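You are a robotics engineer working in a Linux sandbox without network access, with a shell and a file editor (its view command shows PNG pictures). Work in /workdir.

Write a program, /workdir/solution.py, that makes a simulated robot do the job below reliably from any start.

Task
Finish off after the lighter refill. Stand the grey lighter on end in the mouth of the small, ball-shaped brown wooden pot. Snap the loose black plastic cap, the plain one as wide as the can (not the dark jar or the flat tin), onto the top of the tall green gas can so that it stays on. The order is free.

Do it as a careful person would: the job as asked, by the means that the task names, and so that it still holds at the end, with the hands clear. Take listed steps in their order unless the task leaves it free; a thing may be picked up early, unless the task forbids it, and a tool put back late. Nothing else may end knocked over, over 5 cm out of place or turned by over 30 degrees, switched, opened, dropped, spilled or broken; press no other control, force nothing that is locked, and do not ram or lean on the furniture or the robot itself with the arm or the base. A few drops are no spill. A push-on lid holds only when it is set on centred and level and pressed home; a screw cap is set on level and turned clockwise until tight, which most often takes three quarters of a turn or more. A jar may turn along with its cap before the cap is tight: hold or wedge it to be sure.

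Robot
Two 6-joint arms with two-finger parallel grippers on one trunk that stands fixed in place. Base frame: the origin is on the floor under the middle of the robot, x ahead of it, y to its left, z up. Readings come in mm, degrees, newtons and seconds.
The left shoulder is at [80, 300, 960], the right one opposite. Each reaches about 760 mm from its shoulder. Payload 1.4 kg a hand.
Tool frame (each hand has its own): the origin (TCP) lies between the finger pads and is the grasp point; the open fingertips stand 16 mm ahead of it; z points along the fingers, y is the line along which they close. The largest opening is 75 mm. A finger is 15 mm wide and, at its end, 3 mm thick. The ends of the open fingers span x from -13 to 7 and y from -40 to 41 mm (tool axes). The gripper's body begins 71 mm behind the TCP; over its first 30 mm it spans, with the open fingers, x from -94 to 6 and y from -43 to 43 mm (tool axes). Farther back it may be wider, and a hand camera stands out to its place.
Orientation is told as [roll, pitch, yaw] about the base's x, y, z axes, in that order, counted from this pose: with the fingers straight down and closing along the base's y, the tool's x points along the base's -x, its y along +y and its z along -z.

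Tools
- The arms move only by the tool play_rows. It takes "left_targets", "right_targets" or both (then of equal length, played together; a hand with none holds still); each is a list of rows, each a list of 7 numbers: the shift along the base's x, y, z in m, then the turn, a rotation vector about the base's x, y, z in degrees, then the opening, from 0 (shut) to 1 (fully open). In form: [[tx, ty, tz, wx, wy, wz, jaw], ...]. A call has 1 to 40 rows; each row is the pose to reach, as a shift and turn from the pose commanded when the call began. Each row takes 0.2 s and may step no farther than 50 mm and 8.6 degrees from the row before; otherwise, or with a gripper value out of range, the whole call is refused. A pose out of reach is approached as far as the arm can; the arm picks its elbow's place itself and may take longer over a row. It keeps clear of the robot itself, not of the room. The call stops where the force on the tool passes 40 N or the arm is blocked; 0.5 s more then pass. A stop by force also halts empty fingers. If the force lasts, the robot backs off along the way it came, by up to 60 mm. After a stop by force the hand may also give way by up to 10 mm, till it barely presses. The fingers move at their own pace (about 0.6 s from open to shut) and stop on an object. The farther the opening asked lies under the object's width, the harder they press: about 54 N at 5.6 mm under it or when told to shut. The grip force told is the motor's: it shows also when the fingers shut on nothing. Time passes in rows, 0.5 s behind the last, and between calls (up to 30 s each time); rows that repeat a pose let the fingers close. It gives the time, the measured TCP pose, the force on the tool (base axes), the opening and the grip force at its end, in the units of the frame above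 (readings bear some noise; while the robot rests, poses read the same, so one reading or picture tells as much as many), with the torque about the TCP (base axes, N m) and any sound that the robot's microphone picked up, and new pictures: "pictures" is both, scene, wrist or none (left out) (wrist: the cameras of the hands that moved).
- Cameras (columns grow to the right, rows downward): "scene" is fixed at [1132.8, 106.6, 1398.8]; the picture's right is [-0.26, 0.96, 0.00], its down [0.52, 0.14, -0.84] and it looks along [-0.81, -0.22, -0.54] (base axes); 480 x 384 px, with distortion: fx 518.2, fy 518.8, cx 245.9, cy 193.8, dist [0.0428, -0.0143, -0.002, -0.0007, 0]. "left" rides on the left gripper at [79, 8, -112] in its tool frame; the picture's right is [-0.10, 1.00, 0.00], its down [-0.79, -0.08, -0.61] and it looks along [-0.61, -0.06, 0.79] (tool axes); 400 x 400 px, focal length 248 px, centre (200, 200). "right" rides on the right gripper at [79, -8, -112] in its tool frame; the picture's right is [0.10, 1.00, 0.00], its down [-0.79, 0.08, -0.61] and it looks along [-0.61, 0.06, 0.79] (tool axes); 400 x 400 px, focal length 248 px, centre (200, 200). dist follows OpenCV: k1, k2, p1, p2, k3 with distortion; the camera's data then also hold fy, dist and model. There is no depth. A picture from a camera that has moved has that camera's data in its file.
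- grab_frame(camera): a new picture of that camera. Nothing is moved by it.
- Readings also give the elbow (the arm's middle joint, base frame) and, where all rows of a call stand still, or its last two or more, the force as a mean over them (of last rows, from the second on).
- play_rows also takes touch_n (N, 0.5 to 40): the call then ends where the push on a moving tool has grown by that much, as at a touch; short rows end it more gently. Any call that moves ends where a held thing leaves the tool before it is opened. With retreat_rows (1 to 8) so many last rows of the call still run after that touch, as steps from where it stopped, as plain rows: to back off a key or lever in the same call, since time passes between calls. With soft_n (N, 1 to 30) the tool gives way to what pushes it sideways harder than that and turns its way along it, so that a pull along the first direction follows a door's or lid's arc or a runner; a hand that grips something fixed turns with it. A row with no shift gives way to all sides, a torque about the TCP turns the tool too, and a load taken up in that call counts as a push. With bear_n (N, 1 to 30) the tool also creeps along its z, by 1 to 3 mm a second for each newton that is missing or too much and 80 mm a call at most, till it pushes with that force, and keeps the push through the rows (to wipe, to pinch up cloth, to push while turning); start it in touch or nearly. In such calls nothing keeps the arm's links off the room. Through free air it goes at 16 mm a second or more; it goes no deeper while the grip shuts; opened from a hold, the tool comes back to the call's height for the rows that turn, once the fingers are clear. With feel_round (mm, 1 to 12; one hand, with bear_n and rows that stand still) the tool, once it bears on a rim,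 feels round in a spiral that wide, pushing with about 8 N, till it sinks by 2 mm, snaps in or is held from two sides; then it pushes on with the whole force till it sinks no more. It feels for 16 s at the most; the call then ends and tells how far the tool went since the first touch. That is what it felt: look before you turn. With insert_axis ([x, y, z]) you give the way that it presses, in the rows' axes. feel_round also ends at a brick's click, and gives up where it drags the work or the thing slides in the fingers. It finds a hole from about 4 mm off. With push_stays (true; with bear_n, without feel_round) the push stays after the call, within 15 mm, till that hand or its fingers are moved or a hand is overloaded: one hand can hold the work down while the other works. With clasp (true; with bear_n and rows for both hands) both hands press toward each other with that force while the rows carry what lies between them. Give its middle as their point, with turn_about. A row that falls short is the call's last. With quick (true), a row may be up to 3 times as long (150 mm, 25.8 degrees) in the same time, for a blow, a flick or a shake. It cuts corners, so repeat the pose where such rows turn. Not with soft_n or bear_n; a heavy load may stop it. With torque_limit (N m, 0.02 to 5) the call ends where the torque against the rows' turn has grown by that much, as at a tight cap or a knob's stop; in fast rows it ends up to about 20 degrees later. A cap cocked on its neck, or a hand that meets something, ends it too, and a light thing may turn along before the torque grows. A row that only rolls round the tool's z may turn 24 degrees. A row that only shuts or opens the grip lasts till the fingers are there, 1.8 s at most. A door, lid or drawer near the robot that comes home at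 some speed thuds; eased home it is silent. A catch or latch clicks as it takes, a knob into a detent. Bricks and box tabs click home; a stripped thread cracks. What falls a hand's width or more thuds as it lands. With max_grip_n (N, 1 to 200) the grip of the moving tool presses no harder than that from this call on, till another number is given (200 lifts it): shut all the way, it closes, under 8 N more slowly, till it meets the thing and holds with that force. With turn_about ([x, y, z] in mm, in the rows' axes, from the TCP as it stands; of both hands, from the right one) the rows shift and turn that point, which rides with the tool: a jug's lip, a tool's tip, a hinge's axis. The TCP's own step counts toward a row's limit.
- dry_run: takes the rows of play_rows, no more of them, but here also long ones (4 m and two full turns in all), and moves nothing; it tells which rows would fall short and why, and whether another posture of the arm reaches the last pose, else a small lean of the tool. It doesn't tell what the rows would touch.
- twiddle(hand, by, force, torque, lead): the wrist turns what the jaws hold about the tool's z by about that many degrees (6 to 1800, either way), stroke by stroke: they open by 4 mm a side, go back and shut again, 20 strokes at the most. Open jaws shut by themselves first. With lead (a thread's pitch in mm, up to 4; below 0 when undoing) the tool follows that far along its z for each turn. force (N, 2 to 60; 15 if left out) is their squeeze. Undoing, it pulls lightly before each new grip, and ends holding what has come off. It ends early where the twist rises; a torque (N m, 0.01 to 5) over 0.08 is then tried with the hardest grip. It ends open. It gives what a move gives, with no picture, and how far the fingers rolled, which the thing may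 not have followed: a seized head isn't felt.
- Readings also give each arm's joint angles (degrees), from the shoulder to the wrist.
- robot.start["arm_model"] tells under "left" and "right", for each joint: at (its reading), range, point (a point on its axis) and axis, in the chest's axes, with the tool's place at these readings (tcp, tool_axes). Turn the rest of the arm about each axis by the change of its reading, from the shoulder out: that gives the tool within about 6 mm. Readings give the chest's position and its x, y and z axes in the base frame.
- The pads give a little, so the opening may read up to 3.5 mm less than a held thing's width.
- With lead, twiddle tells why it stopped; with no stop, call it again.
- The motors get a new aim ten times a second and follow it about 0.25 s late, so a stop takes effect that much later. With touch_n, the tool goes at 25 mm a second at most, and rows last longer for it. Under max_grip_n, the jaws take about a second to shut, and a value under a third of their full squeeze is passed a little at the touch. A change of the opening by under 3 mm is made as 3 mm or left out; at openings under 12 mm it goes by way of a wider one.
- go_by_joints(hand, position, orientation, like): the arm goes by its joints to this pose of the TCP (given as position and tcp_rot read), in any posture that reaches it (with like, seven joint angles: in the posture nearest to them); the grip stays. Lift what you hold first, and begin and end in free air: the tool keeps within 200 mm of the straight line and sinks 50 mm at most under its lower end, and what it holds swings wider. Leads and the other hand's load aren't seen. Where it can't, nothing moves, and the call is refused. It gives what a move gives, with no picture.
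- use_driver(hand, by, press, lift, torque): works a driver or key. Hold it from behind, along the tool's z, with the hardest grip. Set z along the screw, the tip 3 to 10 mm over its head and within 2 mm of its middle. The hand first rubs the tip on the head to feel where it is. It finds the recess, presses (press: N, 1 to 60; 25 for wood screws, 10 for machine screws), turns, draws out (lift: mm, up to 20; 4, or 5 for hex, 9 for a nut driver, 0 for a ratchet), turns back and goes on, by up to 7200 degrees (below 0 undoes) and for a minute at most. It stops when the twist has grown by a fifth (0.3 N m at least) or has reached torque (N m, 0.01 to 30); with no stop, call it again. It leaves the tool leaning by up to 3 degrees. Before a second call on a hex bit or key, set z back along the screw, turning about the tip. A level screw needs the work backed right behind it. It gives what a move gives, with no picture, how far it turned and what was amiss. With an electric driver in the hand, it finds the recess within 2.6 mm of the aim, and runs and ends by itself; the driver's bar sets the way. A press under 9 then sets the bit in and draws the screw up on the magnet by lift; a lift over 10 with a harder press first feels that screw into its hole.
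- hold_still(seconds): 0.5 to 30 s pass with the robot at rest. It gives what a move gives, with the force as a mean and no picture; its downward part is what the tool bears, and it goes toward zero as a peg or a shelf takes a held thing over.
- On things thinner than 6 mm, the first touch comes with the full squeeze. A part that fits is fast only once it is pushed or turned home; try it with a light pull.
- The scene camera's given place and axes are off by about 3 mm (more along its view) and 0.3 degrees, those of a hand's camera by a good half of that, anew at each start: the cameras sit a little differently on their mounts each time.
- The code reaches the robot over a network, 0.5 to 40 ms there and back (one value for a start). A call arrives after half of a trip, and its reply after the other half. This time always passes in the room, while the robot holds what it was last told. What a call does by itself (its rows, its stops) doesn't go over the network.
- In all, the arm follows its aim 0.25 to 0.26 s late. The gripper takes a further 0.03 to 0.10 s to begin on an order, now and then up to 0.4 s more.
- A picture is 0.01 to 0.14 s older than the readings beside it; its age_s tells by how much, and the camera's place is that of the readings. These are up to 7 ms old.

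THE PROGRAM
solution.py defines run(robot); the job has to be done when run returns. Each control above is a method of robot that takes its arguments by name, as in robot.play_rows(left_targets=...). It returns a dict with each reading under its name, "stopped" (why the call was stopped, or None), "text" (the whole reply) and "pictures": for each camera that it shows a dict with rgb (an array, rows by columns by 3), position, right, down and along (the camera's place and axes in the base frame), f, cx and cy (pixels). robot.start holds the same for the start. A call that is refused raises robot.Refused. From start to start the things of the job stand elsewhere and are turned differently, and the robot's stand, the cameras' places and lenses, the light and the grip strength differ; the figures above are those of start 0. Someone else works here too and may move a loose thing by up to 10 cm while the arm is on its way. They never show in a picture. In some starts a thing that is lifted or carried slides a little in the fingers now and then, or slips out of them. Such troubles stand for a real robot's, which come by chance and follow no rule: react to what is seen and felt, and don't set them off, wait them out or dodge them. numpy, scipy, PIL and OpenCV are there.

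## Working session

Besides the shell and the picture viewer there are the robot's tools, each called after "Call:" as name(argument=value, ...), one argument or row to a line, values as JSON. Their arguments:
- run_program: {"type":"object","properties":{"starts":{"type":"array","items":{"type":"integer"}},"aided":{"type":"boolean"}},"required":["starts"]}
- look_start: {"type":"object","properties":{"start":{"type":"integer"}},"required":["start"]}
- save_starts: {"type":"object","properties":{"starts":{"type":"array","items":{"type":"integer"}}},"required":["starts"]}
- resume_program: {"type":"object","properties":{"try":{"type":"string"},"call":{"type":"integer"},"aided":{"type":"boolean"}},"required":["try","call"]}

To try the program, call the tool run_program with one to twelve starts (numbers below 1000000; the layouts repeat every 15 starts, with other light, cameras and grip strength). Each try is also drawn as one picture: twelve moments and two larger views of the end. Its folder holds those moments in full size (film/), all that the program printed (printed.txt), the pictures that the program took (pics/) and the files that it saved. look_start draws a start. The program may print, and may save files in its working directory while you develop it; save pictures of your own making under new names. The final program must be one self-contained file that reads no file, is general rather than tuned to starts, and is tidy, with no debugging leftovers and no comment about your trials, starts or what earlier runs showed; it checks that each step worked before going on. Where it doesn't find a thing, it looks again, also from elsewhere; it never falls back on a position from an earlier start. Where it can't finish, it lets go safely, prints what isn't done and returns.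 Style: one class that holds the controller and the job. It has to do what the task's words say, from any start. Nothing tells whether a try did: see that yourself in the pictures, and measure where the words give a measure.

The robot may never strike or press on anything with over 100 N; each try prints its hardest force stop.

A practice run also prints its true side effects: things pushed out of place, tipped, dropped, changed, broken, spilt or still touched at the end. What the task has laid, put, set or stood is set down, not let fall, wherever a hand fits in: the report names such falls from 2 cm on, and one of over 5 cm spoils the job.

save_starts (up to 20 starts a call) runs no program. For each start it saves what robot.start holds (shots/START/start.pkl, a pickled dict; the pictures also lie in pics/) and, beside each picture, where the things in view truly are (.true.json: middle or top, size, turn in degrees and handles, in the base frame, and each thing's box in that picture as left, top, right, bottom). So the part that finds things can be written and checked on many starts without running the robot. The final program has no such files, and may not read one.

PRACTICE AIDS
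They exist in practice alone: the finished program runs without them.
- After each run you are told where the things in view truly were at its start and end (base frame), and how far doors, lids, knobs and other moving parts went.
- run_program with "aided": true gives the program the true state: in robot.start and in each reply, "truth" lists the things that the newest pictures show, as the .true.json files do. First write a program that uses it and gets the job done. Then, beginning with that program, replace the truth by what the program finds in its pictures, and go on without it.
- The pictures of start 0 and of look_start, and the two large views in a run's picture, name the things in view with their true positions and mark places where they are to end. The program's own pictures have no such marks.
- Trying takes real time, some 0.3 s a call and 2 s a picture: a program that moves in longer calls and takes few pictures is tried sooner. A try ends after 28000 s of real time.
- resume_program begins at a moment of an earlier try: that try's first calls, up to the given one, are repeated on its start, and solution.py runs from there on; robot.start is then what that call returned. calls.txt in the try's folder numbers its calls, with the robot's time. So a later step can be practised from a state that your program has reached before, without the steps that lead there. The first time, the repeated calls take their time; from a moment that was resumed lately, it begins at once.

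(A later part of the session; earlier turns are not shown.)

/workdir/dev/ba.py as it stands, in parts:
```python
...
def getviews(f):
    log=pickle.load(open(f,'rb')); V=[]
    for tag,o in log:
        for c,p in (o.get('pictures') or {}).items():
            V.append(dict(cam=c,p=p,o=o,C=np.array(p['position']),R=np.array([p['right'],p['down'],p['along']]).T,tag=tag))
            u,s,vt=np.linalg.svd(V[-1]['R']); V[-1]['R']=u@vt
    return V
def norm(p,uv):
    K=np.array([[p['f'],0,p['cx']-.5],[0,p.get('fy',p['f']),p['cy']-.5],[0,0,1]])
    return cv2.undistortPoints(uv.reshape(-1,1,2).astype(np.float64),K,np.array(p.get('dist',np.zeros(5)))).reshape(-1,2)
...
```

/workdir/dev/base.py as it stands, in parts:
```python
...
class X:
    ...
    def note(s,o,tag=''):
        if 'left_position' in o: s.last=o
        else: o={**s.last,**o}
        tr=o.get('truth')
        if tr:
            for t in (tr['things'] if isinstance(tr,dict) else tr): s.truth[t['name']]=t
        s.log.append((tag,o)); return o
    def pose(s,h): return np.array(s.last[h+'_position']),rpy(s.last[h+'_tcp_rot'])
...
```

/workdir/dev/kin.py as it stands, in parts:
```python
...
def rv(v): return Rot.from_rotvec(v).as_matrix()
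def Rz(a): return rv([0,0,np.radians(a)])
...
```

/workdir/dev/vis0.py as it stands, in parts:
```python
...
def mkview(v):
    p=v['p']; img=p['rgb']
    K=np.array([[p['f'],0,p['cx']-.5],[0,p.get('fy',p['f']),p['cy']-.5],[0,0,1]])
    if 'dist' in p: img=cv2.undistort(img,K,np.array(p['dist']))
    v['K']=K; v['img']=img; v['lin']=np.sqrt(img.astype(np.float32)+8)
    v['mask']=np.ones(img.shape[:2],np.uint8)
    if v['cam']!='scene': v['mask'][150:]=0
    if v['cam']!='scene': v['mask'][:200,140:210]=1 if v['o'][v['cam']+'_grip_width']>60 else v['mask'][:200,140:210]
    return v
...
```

View /workdir/v/a.png

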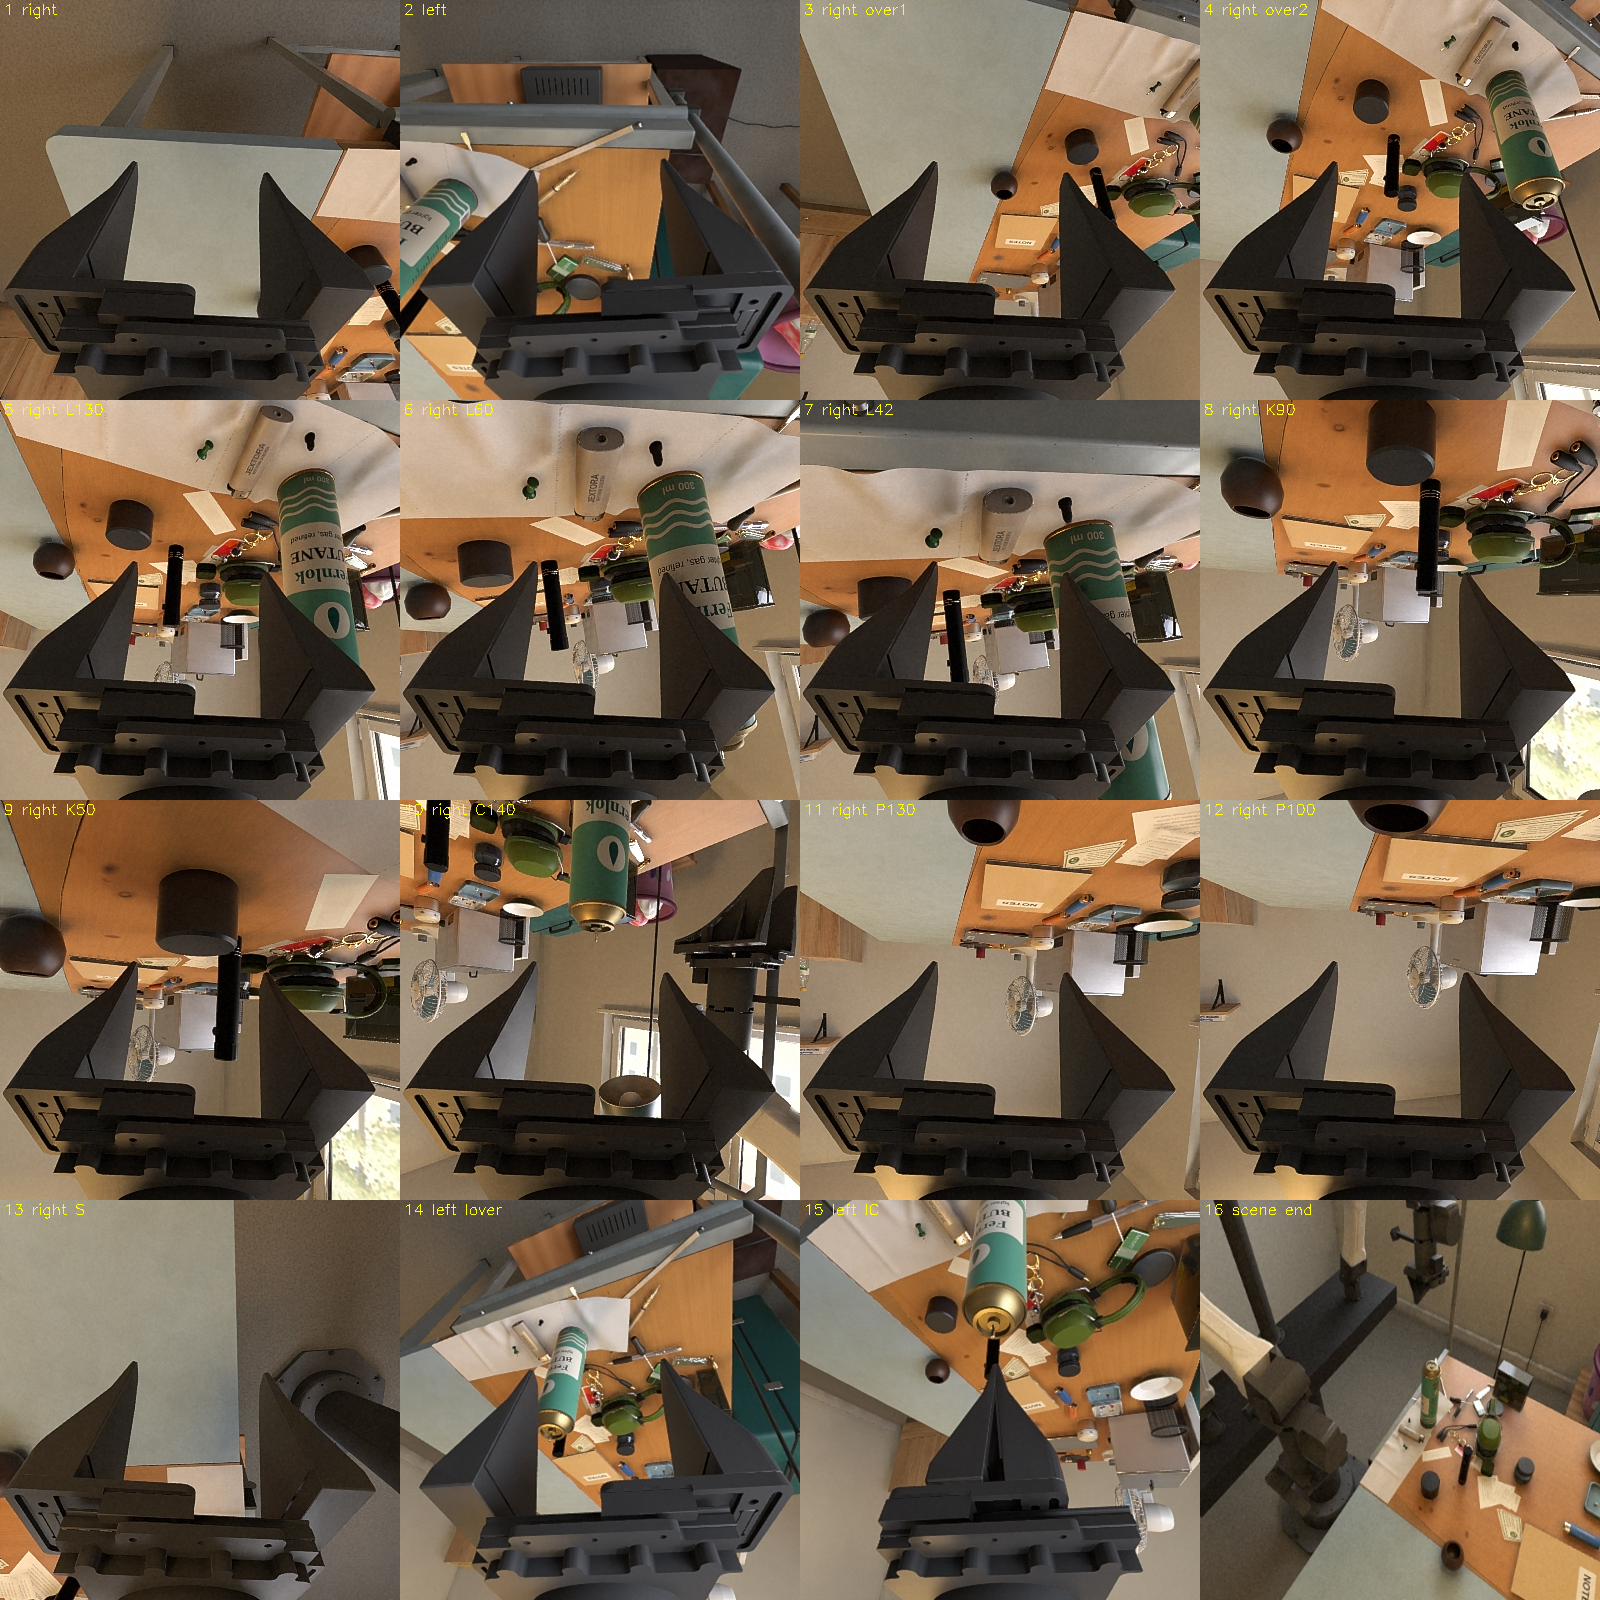

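```bash
cd /workdir/dev && cat > crop.py <<'E'
from ba import *
def crop(v,c,half,out=400):
    Y=(np.array(c)-v['C'])@v['R']; u=Y[:2]/Y[2]*v['p']['f']+200; h=half/Y[2]*v['p']['f']
    M=np.array([[2*h/out,0,u[0]-h],[0,2*h/out,u[1]-h]])
    im=cv2.warpAffine(v['p']['rgb'],M,(out,out),flags=cv2.INTER_CUBIC|cv2.WARP_INVERSE_MAP)[::-1,::-1,::-1]
    return (255*(im/255.)**.75).astype(np.uint8)
def truth(log):
    T={}
    for tag,o in log:
        for t in (o.get('truth') or []): T.setdefault(t['name'],t)
    return T
if __name__=='__main__':
    rows=[]
    for s in (1,7,10):
        f=f'../runs/010_start{s}/log.pkl'; V={v['tag']:v for v in getviews(f)}; T=truth(pickle.load(open(f,'rb')))
        L=T['pocket lighter']['centre']; P=T['small wooden pot']['centre']
        print(T['pocket lighter'],T['small wooden pot'],T['butane can'],T.get('can cap'))
        rows.append(np.hstack([crop(V['over2'],L,70),crop(V['L130'],L,60),crop(V['L42'],L,45),crop(V['over1'],P,55)]))
    cv2.imwrite('../v/a.png',np.vstack(rows))
E
python crop.py
```

```text
{'name': 'pocket lighter', 'centre': [478.0, 45.0, 768.0], 'size': [25.0, 14.0, 81.0], 'yaw': -85.0, 'tilt': 90, 'foot_top_z': [760.0, 775.0]} {'name': 'small wooden pot', 'centre': [586.0, -285.0, 784.0], 'size': [56.0, 55.0, 48.0], 'yaw': -130.0, 'tilt': 0, 'foot_top_z': [760.0, 808.0]} {'name': 'butane can', 'centre': [499.0, 113.0, 857.0], 'size': [53.0, 53.0, 192.0], 'yaw': -75.0, 'tilt': 0, 'foot_top_z': [761.0, 953.0]} {'name': 'can cap', 'centre': [600.0, -50.0, 778.0], 'size': [54.0, 54.0, 36.0], 'yaw': 0.0, 'tilt': 0, 'foot_top_z': [760.0, 796.0]}
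{'name': 'pocket lighter', 'centre': [478.0, 45.0, 768.0], 'size': [25.0, 14.0, 81.0], 'yaw': -85.0, 'tilt': 90, 'foot_top_z': [760.0, 775.0]} {'name': 'small wooden pot', 'centre': [647.0, -277.0, 784.0], 'size': [56.0, 55.0, 48.0], 'yaw': -46.0, 'tilt': 0, 'foot_top_z': [760.0, 808.0]} {'name': 'butane can', 'centre': [499.0, 113.0, 857.0], 'size': [53.0, 53.0, 192.0], 'yaw': -75.0, 'tilt': 0, 'foot_top_z': [761.0, 953.0]} {'name': 'can cap', 'centre': [600.0, -50.0, 778.0], 'size': [54.0, 54.0, 36.0], 'yaw': 0.0, 'tilt': 0, 'foot_top_z': [760.0, 796.0]}
{'name': 'pocket lighter', 'centre': [478.0, 95.0, 768.0], 'size': [25.0, 14.0, 81.0], 'yaw': -85.0, 'tilt': 90, 'foot_top_z': [760.0, 775.0]} {'name': 'small wooden pot', 'centre': [570.0, -241.0, 784.0], 'size': [56.0, 55.0, 48.0], 'yaw': -122.0, 'tilt': 0, 'foot_top_z': [760.0, 808.0]} {'name': 'butane can', 'centre': [499.0, 163.0, 857.0], 'size': [53.0, 53.0, 192.0], 'yaw': -75.0, 'tilt': 0, 'foot_top_z': [761.0, 953.0]} {'name': 'can cap', 'centre': [600.0, 0.0, 778.0], 'size': [54.0, 54.0, 36.0], 'yaw': 0.0, 'tilt': 0, 'foot_top_z': [760.0, 796.0]}
```

View /workdir/v/a.png

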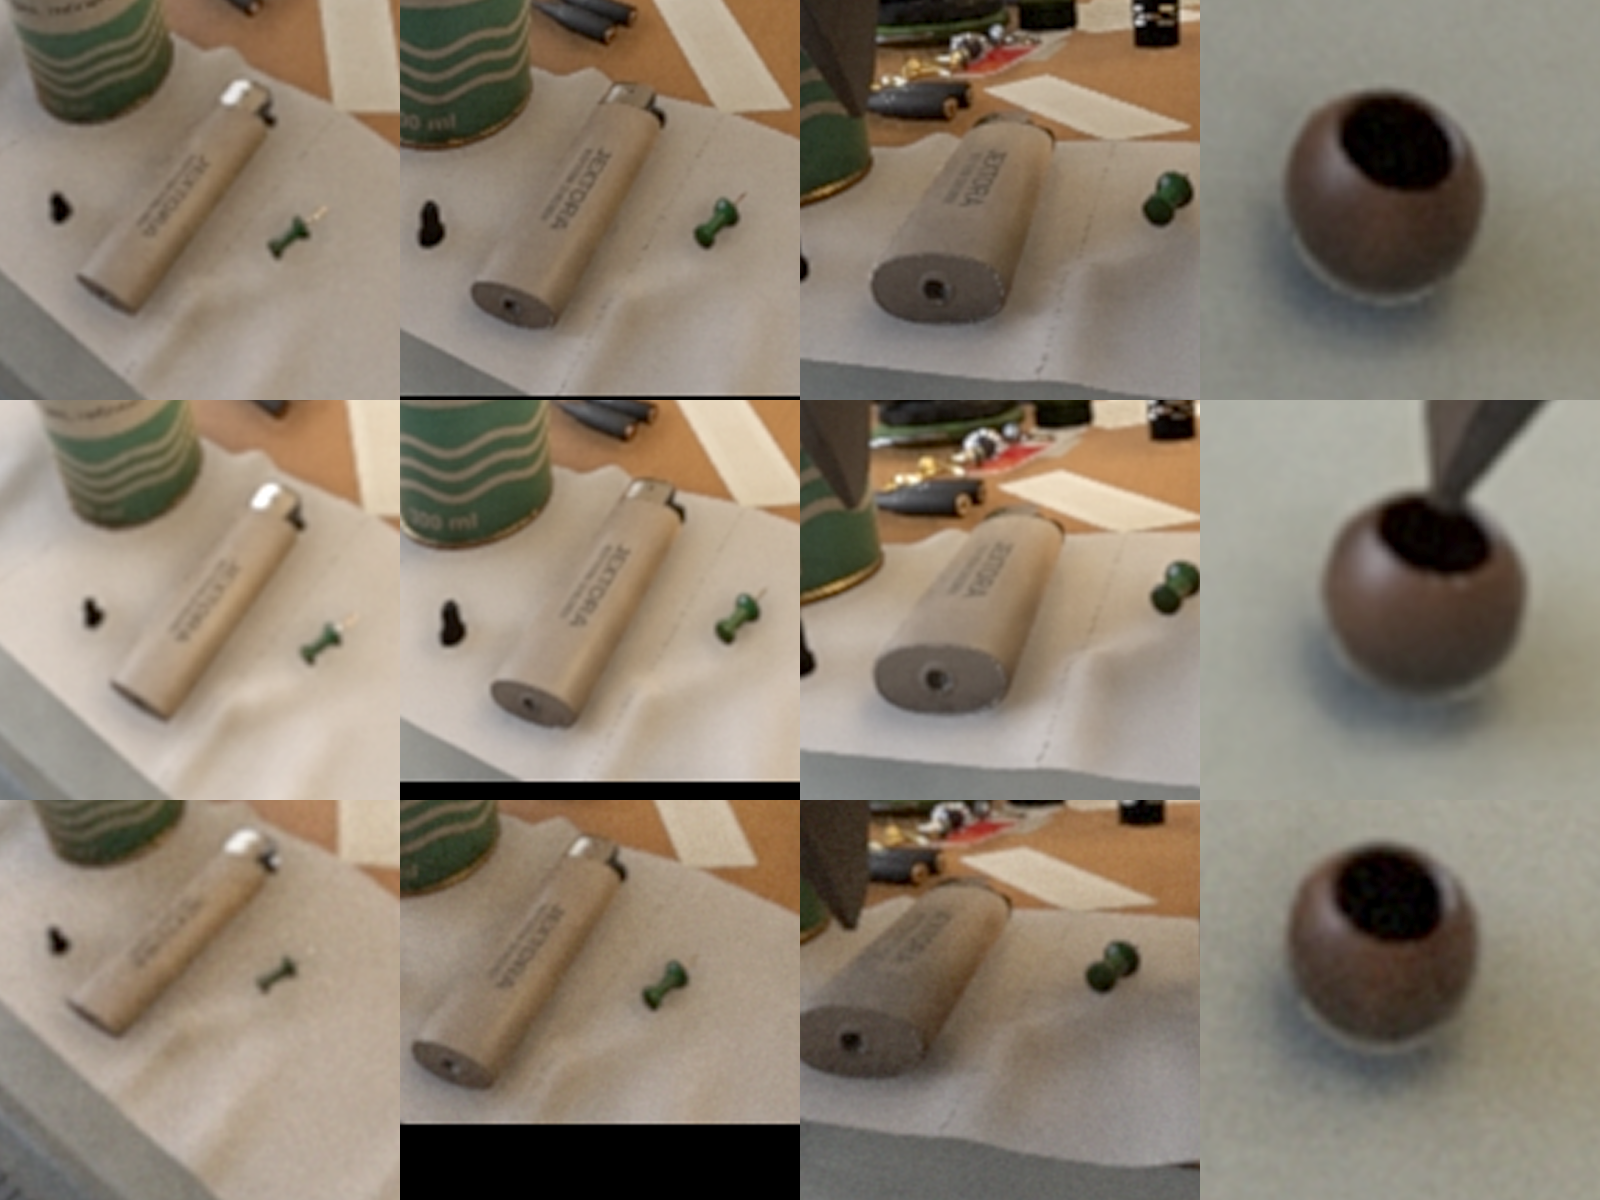

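```bash
cd /workdir/dev && cat > vis1.py <<'E'
from ba import *
from crop import truth
from types import SimpleNamespace as NS
AZ=np.linspace(0,2*np.pi,64,endpoint=False)
def lathe(*prof): return np.concatenate([np.c_[r*np.cos(AZ),r*np.sin(AZ),AZ*0+z] for r,z in prof])
def oval(a,b,*xs,e=2.4):
    c,s=np.cos(AZ),np.sin(AZ); k=(abs(c)**e+abs(s)**e)**(-1/e)
    return np.concatenate([np.c_[AZ*0+x,a*k*c,b*k*s] for x in xs])
# parts: (points, facing, polarity)
def shapes(cr=26.,kr=27.,kc=1.5,pr=27.9,pz=25.,pm=16.,pt=48.,la=12.4,lb=7.,le=2.4,lt=28.,rim=26.5,rz=177.):
  return {
 'can':[(lathe((cr,0),(cr,rz)),None,0)],
 'cap':[(lathe((kr,0),(kr,36-kc),(kr-kc,36)),None,1)],
 'pot':[(lathe(*[(np.sqrt(pr**2-(z-pz)**2),z) for z in np.linspace(0,pt,17)]),None,1),(lathe((pm,pt)),(0,0,1),1)],
 'lighter':[(oval(la,lb,-40.5,lt,e=le),None,0),(oval(la,lb,-40.5,e=le),(-1,0,0),1)]}
SH=shapes()
def mkview(v):
    p=v['p']; img=p['rgb']
    K=np.array([[p['f'],0,p['cx']-.5],[0,p.get('fy',p['f']),p['cy']-.5],[0,0,1]])
    if 'dist' in p: img=cv2.undistort(img,K,np.array(p['dist']))
    free=np.ones(img.shape[:2],np.uint8)
    if v['cam']!='scene':
        m=np.zeros_like(free); w=v['o'][v['cam']+'_grip_width']/75
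        L=np.array([(203,162),(185,185),(140,252),(130,292),(203,292)])*(1-w)+w*np.array([(136,156),(110,182),(35,240),(0,285),(128,285)])
        Rr=np.array([(203,162),(222,190),(272,265),(275,292),(203,292)])*(1-w)+w*np.array([(270,168),(290,193),(372,265),(385,285),(262,314)])
        for P in (L,Rr): cv2.fillPoly(m,[P.astype(np.int32)],1)
        m[275:]=1; m=cv2.dilate(m,np.ones((15,15),np.uint8))
        free=1-(m if v['cam']=='right' else m[:,::-1])
    free[:2]=free[-2:]=free[:,:2]=free[:,-2:]=0
    return NS(img=img,lin=cv2.GaussianBlur(np.sqrt(img.astype(np.float32)+8),(0,0),.6),free=np.ascontiguousarray(free),f=K[[0,1],[0,1]],c=K[:2,2],C=v['C'],R=v['R'],tag=v['tag'],cam=v['cam'],o=v['o'],
      tcp=v['C'] if v['cam']=='scene' else np.array(v['o'][v['cam']+'_position']))
def pix(v,Y): return Y[...,:2]/np.maximum(Y[...,2:],10)*v.f+v.c
def samp(im,uv,mode=cv2.INTER_LINEAR):
    uv=uv.astype(np.float32); s=uv.shape[:-1]
    return cv2.remap(im,uv.reshape(s[0],-1,2),None,mode).reshape(s+im.shape[2:])
def outline(v,parts,R,p,step=3.):
    X,N,S=[],[],[]
    for pts,facing,pol in parts:
        if facing is not None and (R@facing)@(R@pts.mean(0)+p)>-.1*np.linalg.norm(p): continue
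        Y=pts@R.T+p; uv=pix(v,Y); k=cv2.convexHull(uv.astype(np.float32),returnPoints=False)[:,0]; k=np.r_[k,k[0]]
        d=np.diff(uv[k],axis=0); ln=np.hypot(*d.T)+1e-9; s=np.r_[0,np.cumsum(ln)]
        t=np.arange(0,s[-1],max(step,s[-1]/400)); i=np.searchsorted(s,t,'right')-1; a=((t-s[i])/ln[i])[:,None]
        w0,w1=(1-a)/Y[k[i],2:],a/Y[k[i+1],2:]
        X.append((pts[k[i]]*w0+pts[k[i+1]]*w1)/(w0+w1)); N.append(d[i][:,::-1]*[1,-1]/ln[i,None]); S.append(t*0+pol)
    return np.concatenate(X),np.concatenate(N),np.concatenate(S)
def edges(v,uv,n,pol,reach):
    s=np.arange(-reach-1,reach+1.01,.5)
    at=uv[:,None,None]+s[:,None,None]*n[:,None,None]+np.array([-1,0,1])[:,None]*(n[:,::-1]*[1,-1])[:,None,None]
    I=samp(v.lin,at).mean(2); g=I[:,2:]-I[:,:-2]; s=s[1:-1]
    m=np.linalg.norm(g,axis=2)*np.where(pol[:,None]*g.sum(2)<0,0,1)
    peak=(m[:,1:-1]>=m[:,2:])&(m[:,1:-1]>m[:,:-2])
    sc=peak*m[:,1:-1]/(m[:,1:-1]+1)*np.exp(-.5*(s[1:-1]/reach)**2)
    k=sc.argmax(1)+1; r=np.arange(len(k)); a,b,c=m[r,k-1],m[r,k],m[r,k+1]
    off=s[k]+.25*np.clip((a-c)/np.minimum(a-2*b+c,-1e-6),-1,1)
    seen=samp(v.free,uv,cv2.INTER_NEAREST)>0
    return off,(b*b/(b*b+.3**2))*(sc.max(1)>0)*seen,seen
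def fit(v,shs,place,x0,sig,x=None,reaches=(6,5,4,3,2,2,1.5,1.5)):
    x0=np.array(x0,float); x=x0.copy() if x is None else x.copy(); W=np.diag(1/np.array(sig,float)**2)
    for reach in reaches:
        O=[outline(v,s,*ps) for s,ps in zip(shs,place(x))]
        pr=lambda x: np.concatenate([pix(v,o[0]@R.T+p) for o,(R,p) in zip(O,place(x))])
        n=np.concatenate([o[1] for o in O]); uv=pr(x)
        off,w,seen=edges(v,uv,n,np.concatenate([o[2] for o in O]),reach)
        J=np.array([((pr(x+.01*e)-uv)*n).sum(1)/.01 for e in np.eye(len(x))]).T
        d=np.zeros(len(x))
        for it in range(4):
            r=off-J@d; ww=w/(1+(r/(reach/3))**2)**2/1.0**2
            H=J.T@(J*ww[:,None])+W
            d=np.linalg.solve(H,J.T@(ww*off)+W@(x0-x))
        x=x+d
    r=off-J@d; good=w*(abs(r)<.8); k=np.cumsum([0]+[len(o[0]) for o in O])
    return NS(x=x,cov=np.linalg.inv(H),q=[good[a:b].sum()/max(seen[a:b].sum(),1) for a,b in zip(k,k[1:])],seen=[seen[a:b].mean() for a,b in zip(k,k[1:])],uv=uv+n*(J@d)[:,None],good=good,r=r,k=k,w=w,O=O)
def grad(v,s=1.2):
    g=cv2.GaussianBlur(v.lin,(0,0),s); gx,gy=cv2.Sobel(g,cv2.CV_32F,1,0)/8,cv2.Sobel(g,cv2.CV_32F,0,1)/8
    k=(gx*gx+gy*gy).argmax(2)[...,None]; G=np.concatenate([np.take_along_axis(gx,k,2),np.take_along_axis(gy,k,2)],2)
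    return G/np.sqrt((G*G).sum(2,keepdims=True)+.15**2)*v.free[...,None]
def shift(v,shs,poses,rad=30):
    G=grad(v); O=[outline(v,s,*ps) for s,ps in zip(shs,poses)]
    uv=np.concatenate([pix(v,o[0]@R.T+p) for o,(R,p) in zip(O,poses)]); n=np.concatenate([o[1] for o in O]); pol=np.concatenate([o[2] for o in O])
    D=np.stack(np.meshgrid(*[np.arange(-rad,rad+1,1.5)]*2),-1).reshape(-1,2)
    c=(samp(G,uv[None]+D[:,None])*n).sum(2); c=np.where(pol>0,np.maximum(c,0),abs(c))**3
    return D[c.sum(1).argmax()]
def draw(v,F,S=2):
    im=cv2.resize(v.img[:,:,::-1],None,fx=S,fy=S,interpolation=cv2.INTER_CUBIC).copy()
    for (a,b),g in zip((F.uv+.5)*S-.5,F.good): cv2.circle(im,(int(round(a)),int(round(b))),1,(0,255,0) if g>.5 else (0,0,255),-1)
    return im
NAMES={'can':'butane can','cap':'can cap','pot':'small wooden pot','lighter':'pocket lighter'}
def truepose(T):
    P={}
    for k,n in NAMES.items():
        t=T.get(n)
        if t is None: continue
        c=np.array(t['centre'],float)
        if k=='lighter': P[k]=(Rz(t['yaw']+90),c*[1,1,0]+[0,0,767.7])
        else: P[k]=(np.eye(3),np.r_[c[:2],760.8 if k=='can' else 760])
    return P
def camof(v,e):
    E=rv(np.radians(e[:3])); return E@v.R,v.tcp+e[3:6]+E@(v.C-v.tcp)
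def incam(cam,pose): return cam[0].T@pose[0],cam[0].T@(pose[1]-cam[1])
def truefit(v,P,SH=SH):
    ks=[k for k in P if (lambda Y:Y[2]>40 and np.abs(Y[:2]/Y[2]).max()<1.)(v.R.T@(P[k][1]+[0,0,100 if k=='can' else 10]-v.C))]
    if not ks: return None,ks
    shs=[SH[k] for k in ks]; place=lambda x:[incam(camof(v,x),P[k]) for k in ks]
    best=None; rng=np.random.default_rng(0)
    for tr in range(5):
        x=np.zeros(6) if tr==0 else rng.normal(size=6)*[1.5,1.5,1.5,3,3,3]
        D=shift(v,shs,place(x)); w=np.degrees(v.R@np.r_[D[1]/v.f[1],-D[0]/v.f[0],0])*.85
        x[:3]+=w; x[3:]+=-np.cross(np.radians(w),v.C-v.tcp)
        F=fit(v,shs,place,np.zeros(6),[4]*3+[8]*3,x,reaches=(6,6,5,4,3,3,2,2,1.5,1.5))
        if best is None or F.good.sum()>best.good.sum(): best=F
    return best,ks
if __name__=='__main__':
  for s in sys.argv[1:]:
    f=f'../runs/010_start{s}/log.pkl'; P=truepose(truth(pickle.load(open(f,'rb')))); ims=[]
    if 'cap' not in P: P['cap']=(np.eye(3),P['can'][1]+[101,-163,-.8])
    print('start',s)
    for v in map(mkview,getviews(f)):
        if v.tag in ('','S') and v.cam!='scene': continue
        F,ks=truefit(v,P)
        if F is None: continue
        print(f'{v.cam:6}{v.tag:6}',F.x,np.sqrt(np.diag(F.cov)),{k:round(float(q),2) for k,q in zip(ks,F.q)})
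        ims.append(cv2.resize(draw(v,F),(800,800))[:500])
    cv2.imwrite('../v/a.png',np.vstack([np.hstack([ims[i] for i in r]) for r in ((2,3),(4,5),(7,8))]))
E
time python vis1.py 0 1 2 5
```

```text
start 0
scene        [-0.   0.3  0.4 -2.6  7.4 -1.4] [0.2 0.4 0.2 4.5 3.2 3.9] {'can': 0.68, 'cap': 0.48, 'pot': 0.67, 'lighter': 0.53}
right over1  [-1.7  5.5 -0.7 -6.8  3.1  2.5] [0.4 0.3 0.3 1.4 2.4 2.1] {'can': 0.7, 'cap': 0.35, 'pot': 0.68, 'lighter': 0.72}
right over2  [ -3.7   6.4   0.1  -3.7  -5.8 -11.5] [0.4 0.4 0.3 1.6 2.6 0.9] {'can': 0.89, 'cap': 0.31, 'pot': 0.62, 'lighter': 0.71}
right L130   [ -3.7   5.1   0.6   1.1 -13.9 -10.9] [0.3 0.3 0.2 0.6 0.8 0.9] {'can': 0.7, 'cap': 0.35, 'lighter': 0.69}
right L60    [ -5.6   8.1  -3.2  -0.1 -11.4 -12.5] [0.3 0.4 0.3 0.9 0.5 0.9] {'can': 0.82, 'cap': 0.0, 'lighter': 0.28}
right L42    [ -4.3   5.7  -1.9  -0.3 -16.3 -15.9] [0.3 0.4 0.3 0.6 0.4 0.5] {'can': 0.42, 'cap': 0.0, 'lighter': 0.67}
right K90    [ -2.9   7.8  -1.2  -3.3 -10.7  -9.7] [1.1 1.2 3.4 2.3 3.  1.7] {'cap': 0.83}
right K50    [ -3.2   6.3  -0.3  -3.3  -8.9 -16.4] [0.9 1.1 3.9 1.3 1.1 1. ] {'cap': 0.44}
right C140   [ -3.7   4.5  -3.   -4.4 -13.3  -5.1] [0.9 0.9 3.  4.3 4.4 2.3] {'can': 0.67}
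right P130   [ -0.8   6.7   0.5   1.8   0.3 -16.8] [0.3 0.5 0.2 1.2 0.5 0.7] {'cap': 0.43, 'pot': 0.84}
right P100   [  0.8   3.   -0.5  -6.9  -1.  -19.4] [0.2 0.4 0.2 0.9 0.3 0.3] {'cap': 0.46, 'pot': 0.52}
left  lover  [ 1.   0.7  2.1 -0.2  3.1 -2.7] [0.1 0.4 0.2 1.8 0.7 1.6] {'can': 0.82, 'cap': 0.98, 'pot': 0.97, 'lighter': 0.83}
left  lC     [ 0.4  0.9  2.4 -2.4  3.5 -3.4] [0.1 0.2 0.1 0.9 0.3 0.7] {'can': 0.73, 'cap': 0.48, 'pot': 0.98, 'lighter': 0.84}
scene end    [-0.3  0.3 -0.1  1.4  4.7 -1.8] [0.2 0.4 0.2 5.1 3.4 4.2] {'can': 0.75, 'cap': 0.27, 'pot': 0.78, 'lighter': 0.37}
start 1
scene        [-0.1  0.4 -0.  -0.3 -0.2  4.8] [0.4 0.4 0.2 5.4 5.6 4.5] {'can': 0.76, 'cap': 0.51, 'pot': 0.59, 'lighter': 0.66}
right over1  [-1.6  1.  -0.7 -1.8  2.7  6.6] [0.5 0.6 0.3 3.2 2.9 1.5] {'can': 0.44, 'cap': 0.46, 'pot': 0.65, 'lighter': 0.73}
right over2  [-0.9 -0.2 -1.1 -5.8 -3.7  2.5] [0.4 0.2 0.2 1.1 1.8 0.8] {'can': 0.77, 'cap': 0.42, 'pot': 0.19, 'lighter': 0.68}
right L130   [-1.7  0.9 -0.8 -3.4 -3.3  2.7] [0.3 0.3 0.2 0.5 0.7 0.8] {'can': 0.83, 'cap': 0.48, 'lighter': 0.68}
right L60    [-1.4  0.7 -1.1 -3.1 -3.5  0.2] [0.2 0.2 0.1 0.2 0.3 0.3] {'can': 0.77, 'cap': 0.8, 'lighter': 0.8}
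right L42    [-1.4  0.4 -1.2 -3.2 -3.5 -0.7] [0.1 0.2 0.1 0.3 0.2 0.2] {'can': 0.76, 'cap': 0.99, 'lighter': 0.78}
right K90    [-2.   3.5 -0.5 -6.8 -3.1  7.7] [1.  1.1 3.5 2.4 3.1 1.6] {'cap': 0.92}
right K50    [-2.2  3.4  0.6 -8.3 -5.1  3.1] [0.8 0.7 3.7 1.  1.3 0.7] {'cap': 0.91}
right C140   [-2.7  2.3 -0.8 -0.4 -3.4 -8.4] [1.  1.  3.2 4.3 4.  2.4] {'can': 0.72}
right P130   [-0.3  3.8  0.6 -0.9  2.5  1. ] [0.7 0.7 3.5 1.5 3.4 1.5] {'pot': 0.9}
right P100   [-0.3  2.4  0.3 -3.2  5.  -4.8] [0.5 0.3 3.7 0.8 1.  0.3] {'pot': 0.77}
left  lover  [-0.  -0.8 -1.5 -0.4  1.   1.4] [0.1 0.3 0.1 1.4 0.6 1.4] {'can': 0.75, 'cap': 0.33, 'pot': 0.96, 'lighter': 0.8}
left  lC     [ 0.5 -0.4 -1.2 -2.4  0.4  4. ] [0.1 0.2 0.1 1.  0.3 0.8] {'can': 0.66, 'cap': 0.38, 'pot': 0.97, 'lighter': 0.81}
scene end    [-0.1  0.4  0.   0.4 -0.3  5.9] [0.4 0.4 0.2 5.4 5.6 4.5] {'can': 0.74, 'cap': 0.56, 'pot': 0.59, 'lighter': 0.57}
start 2
scene        [-0.  -0.2 -0.1  3.1 -1.4  1.2] [0.2 0.4 0.3 5.6 6.6 5.7] {'can': 0.73, 'cap': 0.46, 'pot': 0.64, 'lighter': 0.62}
right over1  [ 4.6 -2.  -2.3 -3.2  1.4  4.9] [0.3 0.2 0.2 1.  1.9 1.2] {'can': 0.87, 'cap': 0.3, 'pot': 0.88, 'lighter': 0.84}
right over2  [ 4.8 -0.7 -2.  -5.5  2.6  5.5] [0.4 0.3 0.2 1.2 1.9 0.8] {'can': 0.86, 'cap': 0.5, 'pot': 0.0, 'lighter': 0.63}
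right L130   [  4.2   1.1  -0.6 -11.1  -5.3  -3.7] [0.3 0.3 0.2 0.5 0.7 0.8] {'can': 0.88, 'cap': 0.59, 'pot': 0.0, 'lighter': 0.82}
right L60    [ 4.4 -0.1  0.4 -5.9 -4.4  4.9] [0.1 0.2 0.1 0.2 0.3 0.3] {'can': 0.83, 'cap': 0.73, 'lighter': 0.83}
right L42    [ 4.5  0.1  0.1 -5.1 -5.4  3.7] [0.1 0.1 0.1 0.2 0.2 0.2] {'can': 0.89, 'cap': 0.99, 'lighter': 0.84}
right K90    [ 2.9  1.6 -0.6 -7.5 -3.5 16.9] [1.  1.5 3.6 3.2 3.4 1.9] {'cap': 0.89}
right K50    [ 3.5  1.7 -0.1 -8.5 -8.5 12.5] [0.8 0.7 3.6 1.2 1.5 0.7] {'cap': 0.86}
right C140   [ 3.   2.3  2.  -6.4  1.   4.5] [1.  1.1 3.1 3.9 4.5 2.5] {'can': 0.81}
right P130   [ 3.8 -1.6  0.8 -2.6 -1.2 13. ] [0.6 1.7 1.1 5.3 2.1 3.4] {'cap': 0.79, 'pot': 0.73}
right P100   [  3.3  -4.1  -0.1 -12.5  -3.3  13.5] [0.5 0.5 3.9 1.4 1.2 0.8] {'pot': 0.86}
left  lover  [ 0.1 -3.8  1.3  1.8 -3.6  5.4] [0.3 0.3 0.2 1.7 0.7 3.1] {'can': 0.87, 'cap': 0.46, 'pot': 0.87, 'lighter': 0.78}
left  lC     [-1.  -2.2  1.6  2.4 -7.6  7.9] [0.1 0.3 0.2 1.  0.4 0.8] {'can': 0.65, 'cap': 0.35, 'pot': 0.81, 'lighter': 0.83}
scene end    [ 0.1 -0.2  0.   3.2 -1.3  1.6] [0.2 0.4 0.3 5.6 6.6 5.7] {'can': 0.75, 'cap': 0.43, 'pot': 0.6, 'lighter': 0.59}
start 5
scene        [-0.2  0.4 -0.6  2.7 -4.8  7.6] [0.4 0.4 0.2 5.1 4.5 5.8] {'can': 0.87, 'cap': 0.54, 'pot': 0.65, 'lighter': 0.91}
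right over1  [ 0.7 -2.2 -3.5 -5.2  0.1  3.2] [0.6 0.8 0.5 4.3 3.2 3.9] {'can': 0.5, 'cap': 0.55, 'pot': 0.99, 'lighter': 0.71}
right over2  [ 1.3 -1.5 -3.3 -4.6  1.8  2.3] [0.4 0.3 0.1 1.  1.7 0.9] {'can': 0.8, 'cap': 0.3, 'pot': 0.9, 'lighter': 0.77}
right L130   [ 2.6 -1.6 -2.8 -5.   0.2  2. ] [0.2 0.3 0.1 0.4 0.5 0.9] {'can': 0.86, 'cap': 0.31, 'pot': 0.97, 'lighter': 0.85}
right L60    [ 2.6 -1.  -2.6 -4.4 -0.1  3.7] [0.1 0.1 0.1 0.2 0.2 0.3] {'can': 0.84, 'cap': 0.44, 'pot': 0.88, 'lighter': 0.78}
right L42    [ 2.4 -1.  -2.6 -4.8  0.4  3.3] [0.1 0.1 0.1 0.3 0.2 0.2] {'can': 0.86, 'cap': 0.69, 'pot': 0.85, 'lighter': 0.82}
right K90    [ 2.4  1.8 -0.8 -5.3 -3.9 12.2] [0.6 0.7 0.2 1.3 1.4 1.2] {'cap': 0.75, 'pot': 0.77}
right K50    [ 3.3 -0.8 -1.4 -5.8 -2.   4.7] [0.4 0.4 0.2 0.6 0.3 0.6] {'cap': 0.61, 'pot': 0.82}
right C140   [ 2.1  0.3  0.6 -3.1 -1.   0.3] [1.1 1.1 3.2 4.2 4.3 2.7] {'can': 0.79}
right P130   [  2.7  -2.3  -0.1 -11.   -0.7   5.1] [0.7 0.7 3.4 1.7 4.1 1.8] {'pot': 0.77}
left  lover  [-3.4  5.   3.4 -0.2  7.3 -2.3] [0.4 0.7 0.6 3.6 2.3 1.9] {'can': 0.74, 'cap': 0.0, 'pot': 0.0, 'lighter': 0.77}
left  lC     [-2.6  6.2  2.5 -1.2 10.9 -3.8] [0.1 0.1 0.1 0.7 0.4 0.8] {'can': 0.68, 'cap': 0.62, 'pot': 0.92, 'lighter': 0.62}
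scene end    [-0.3  0.4 -0.6  2.7 -4.   7.3] [0.4 0.4 0.2 5.1 4.5 5.4] {'can': 0.9, 'cap': 0.58, 'pot': 0.75, 'lighter': 0.84}
real	0m26.914s
user	0m27.064s
sys	0m0.937s
```

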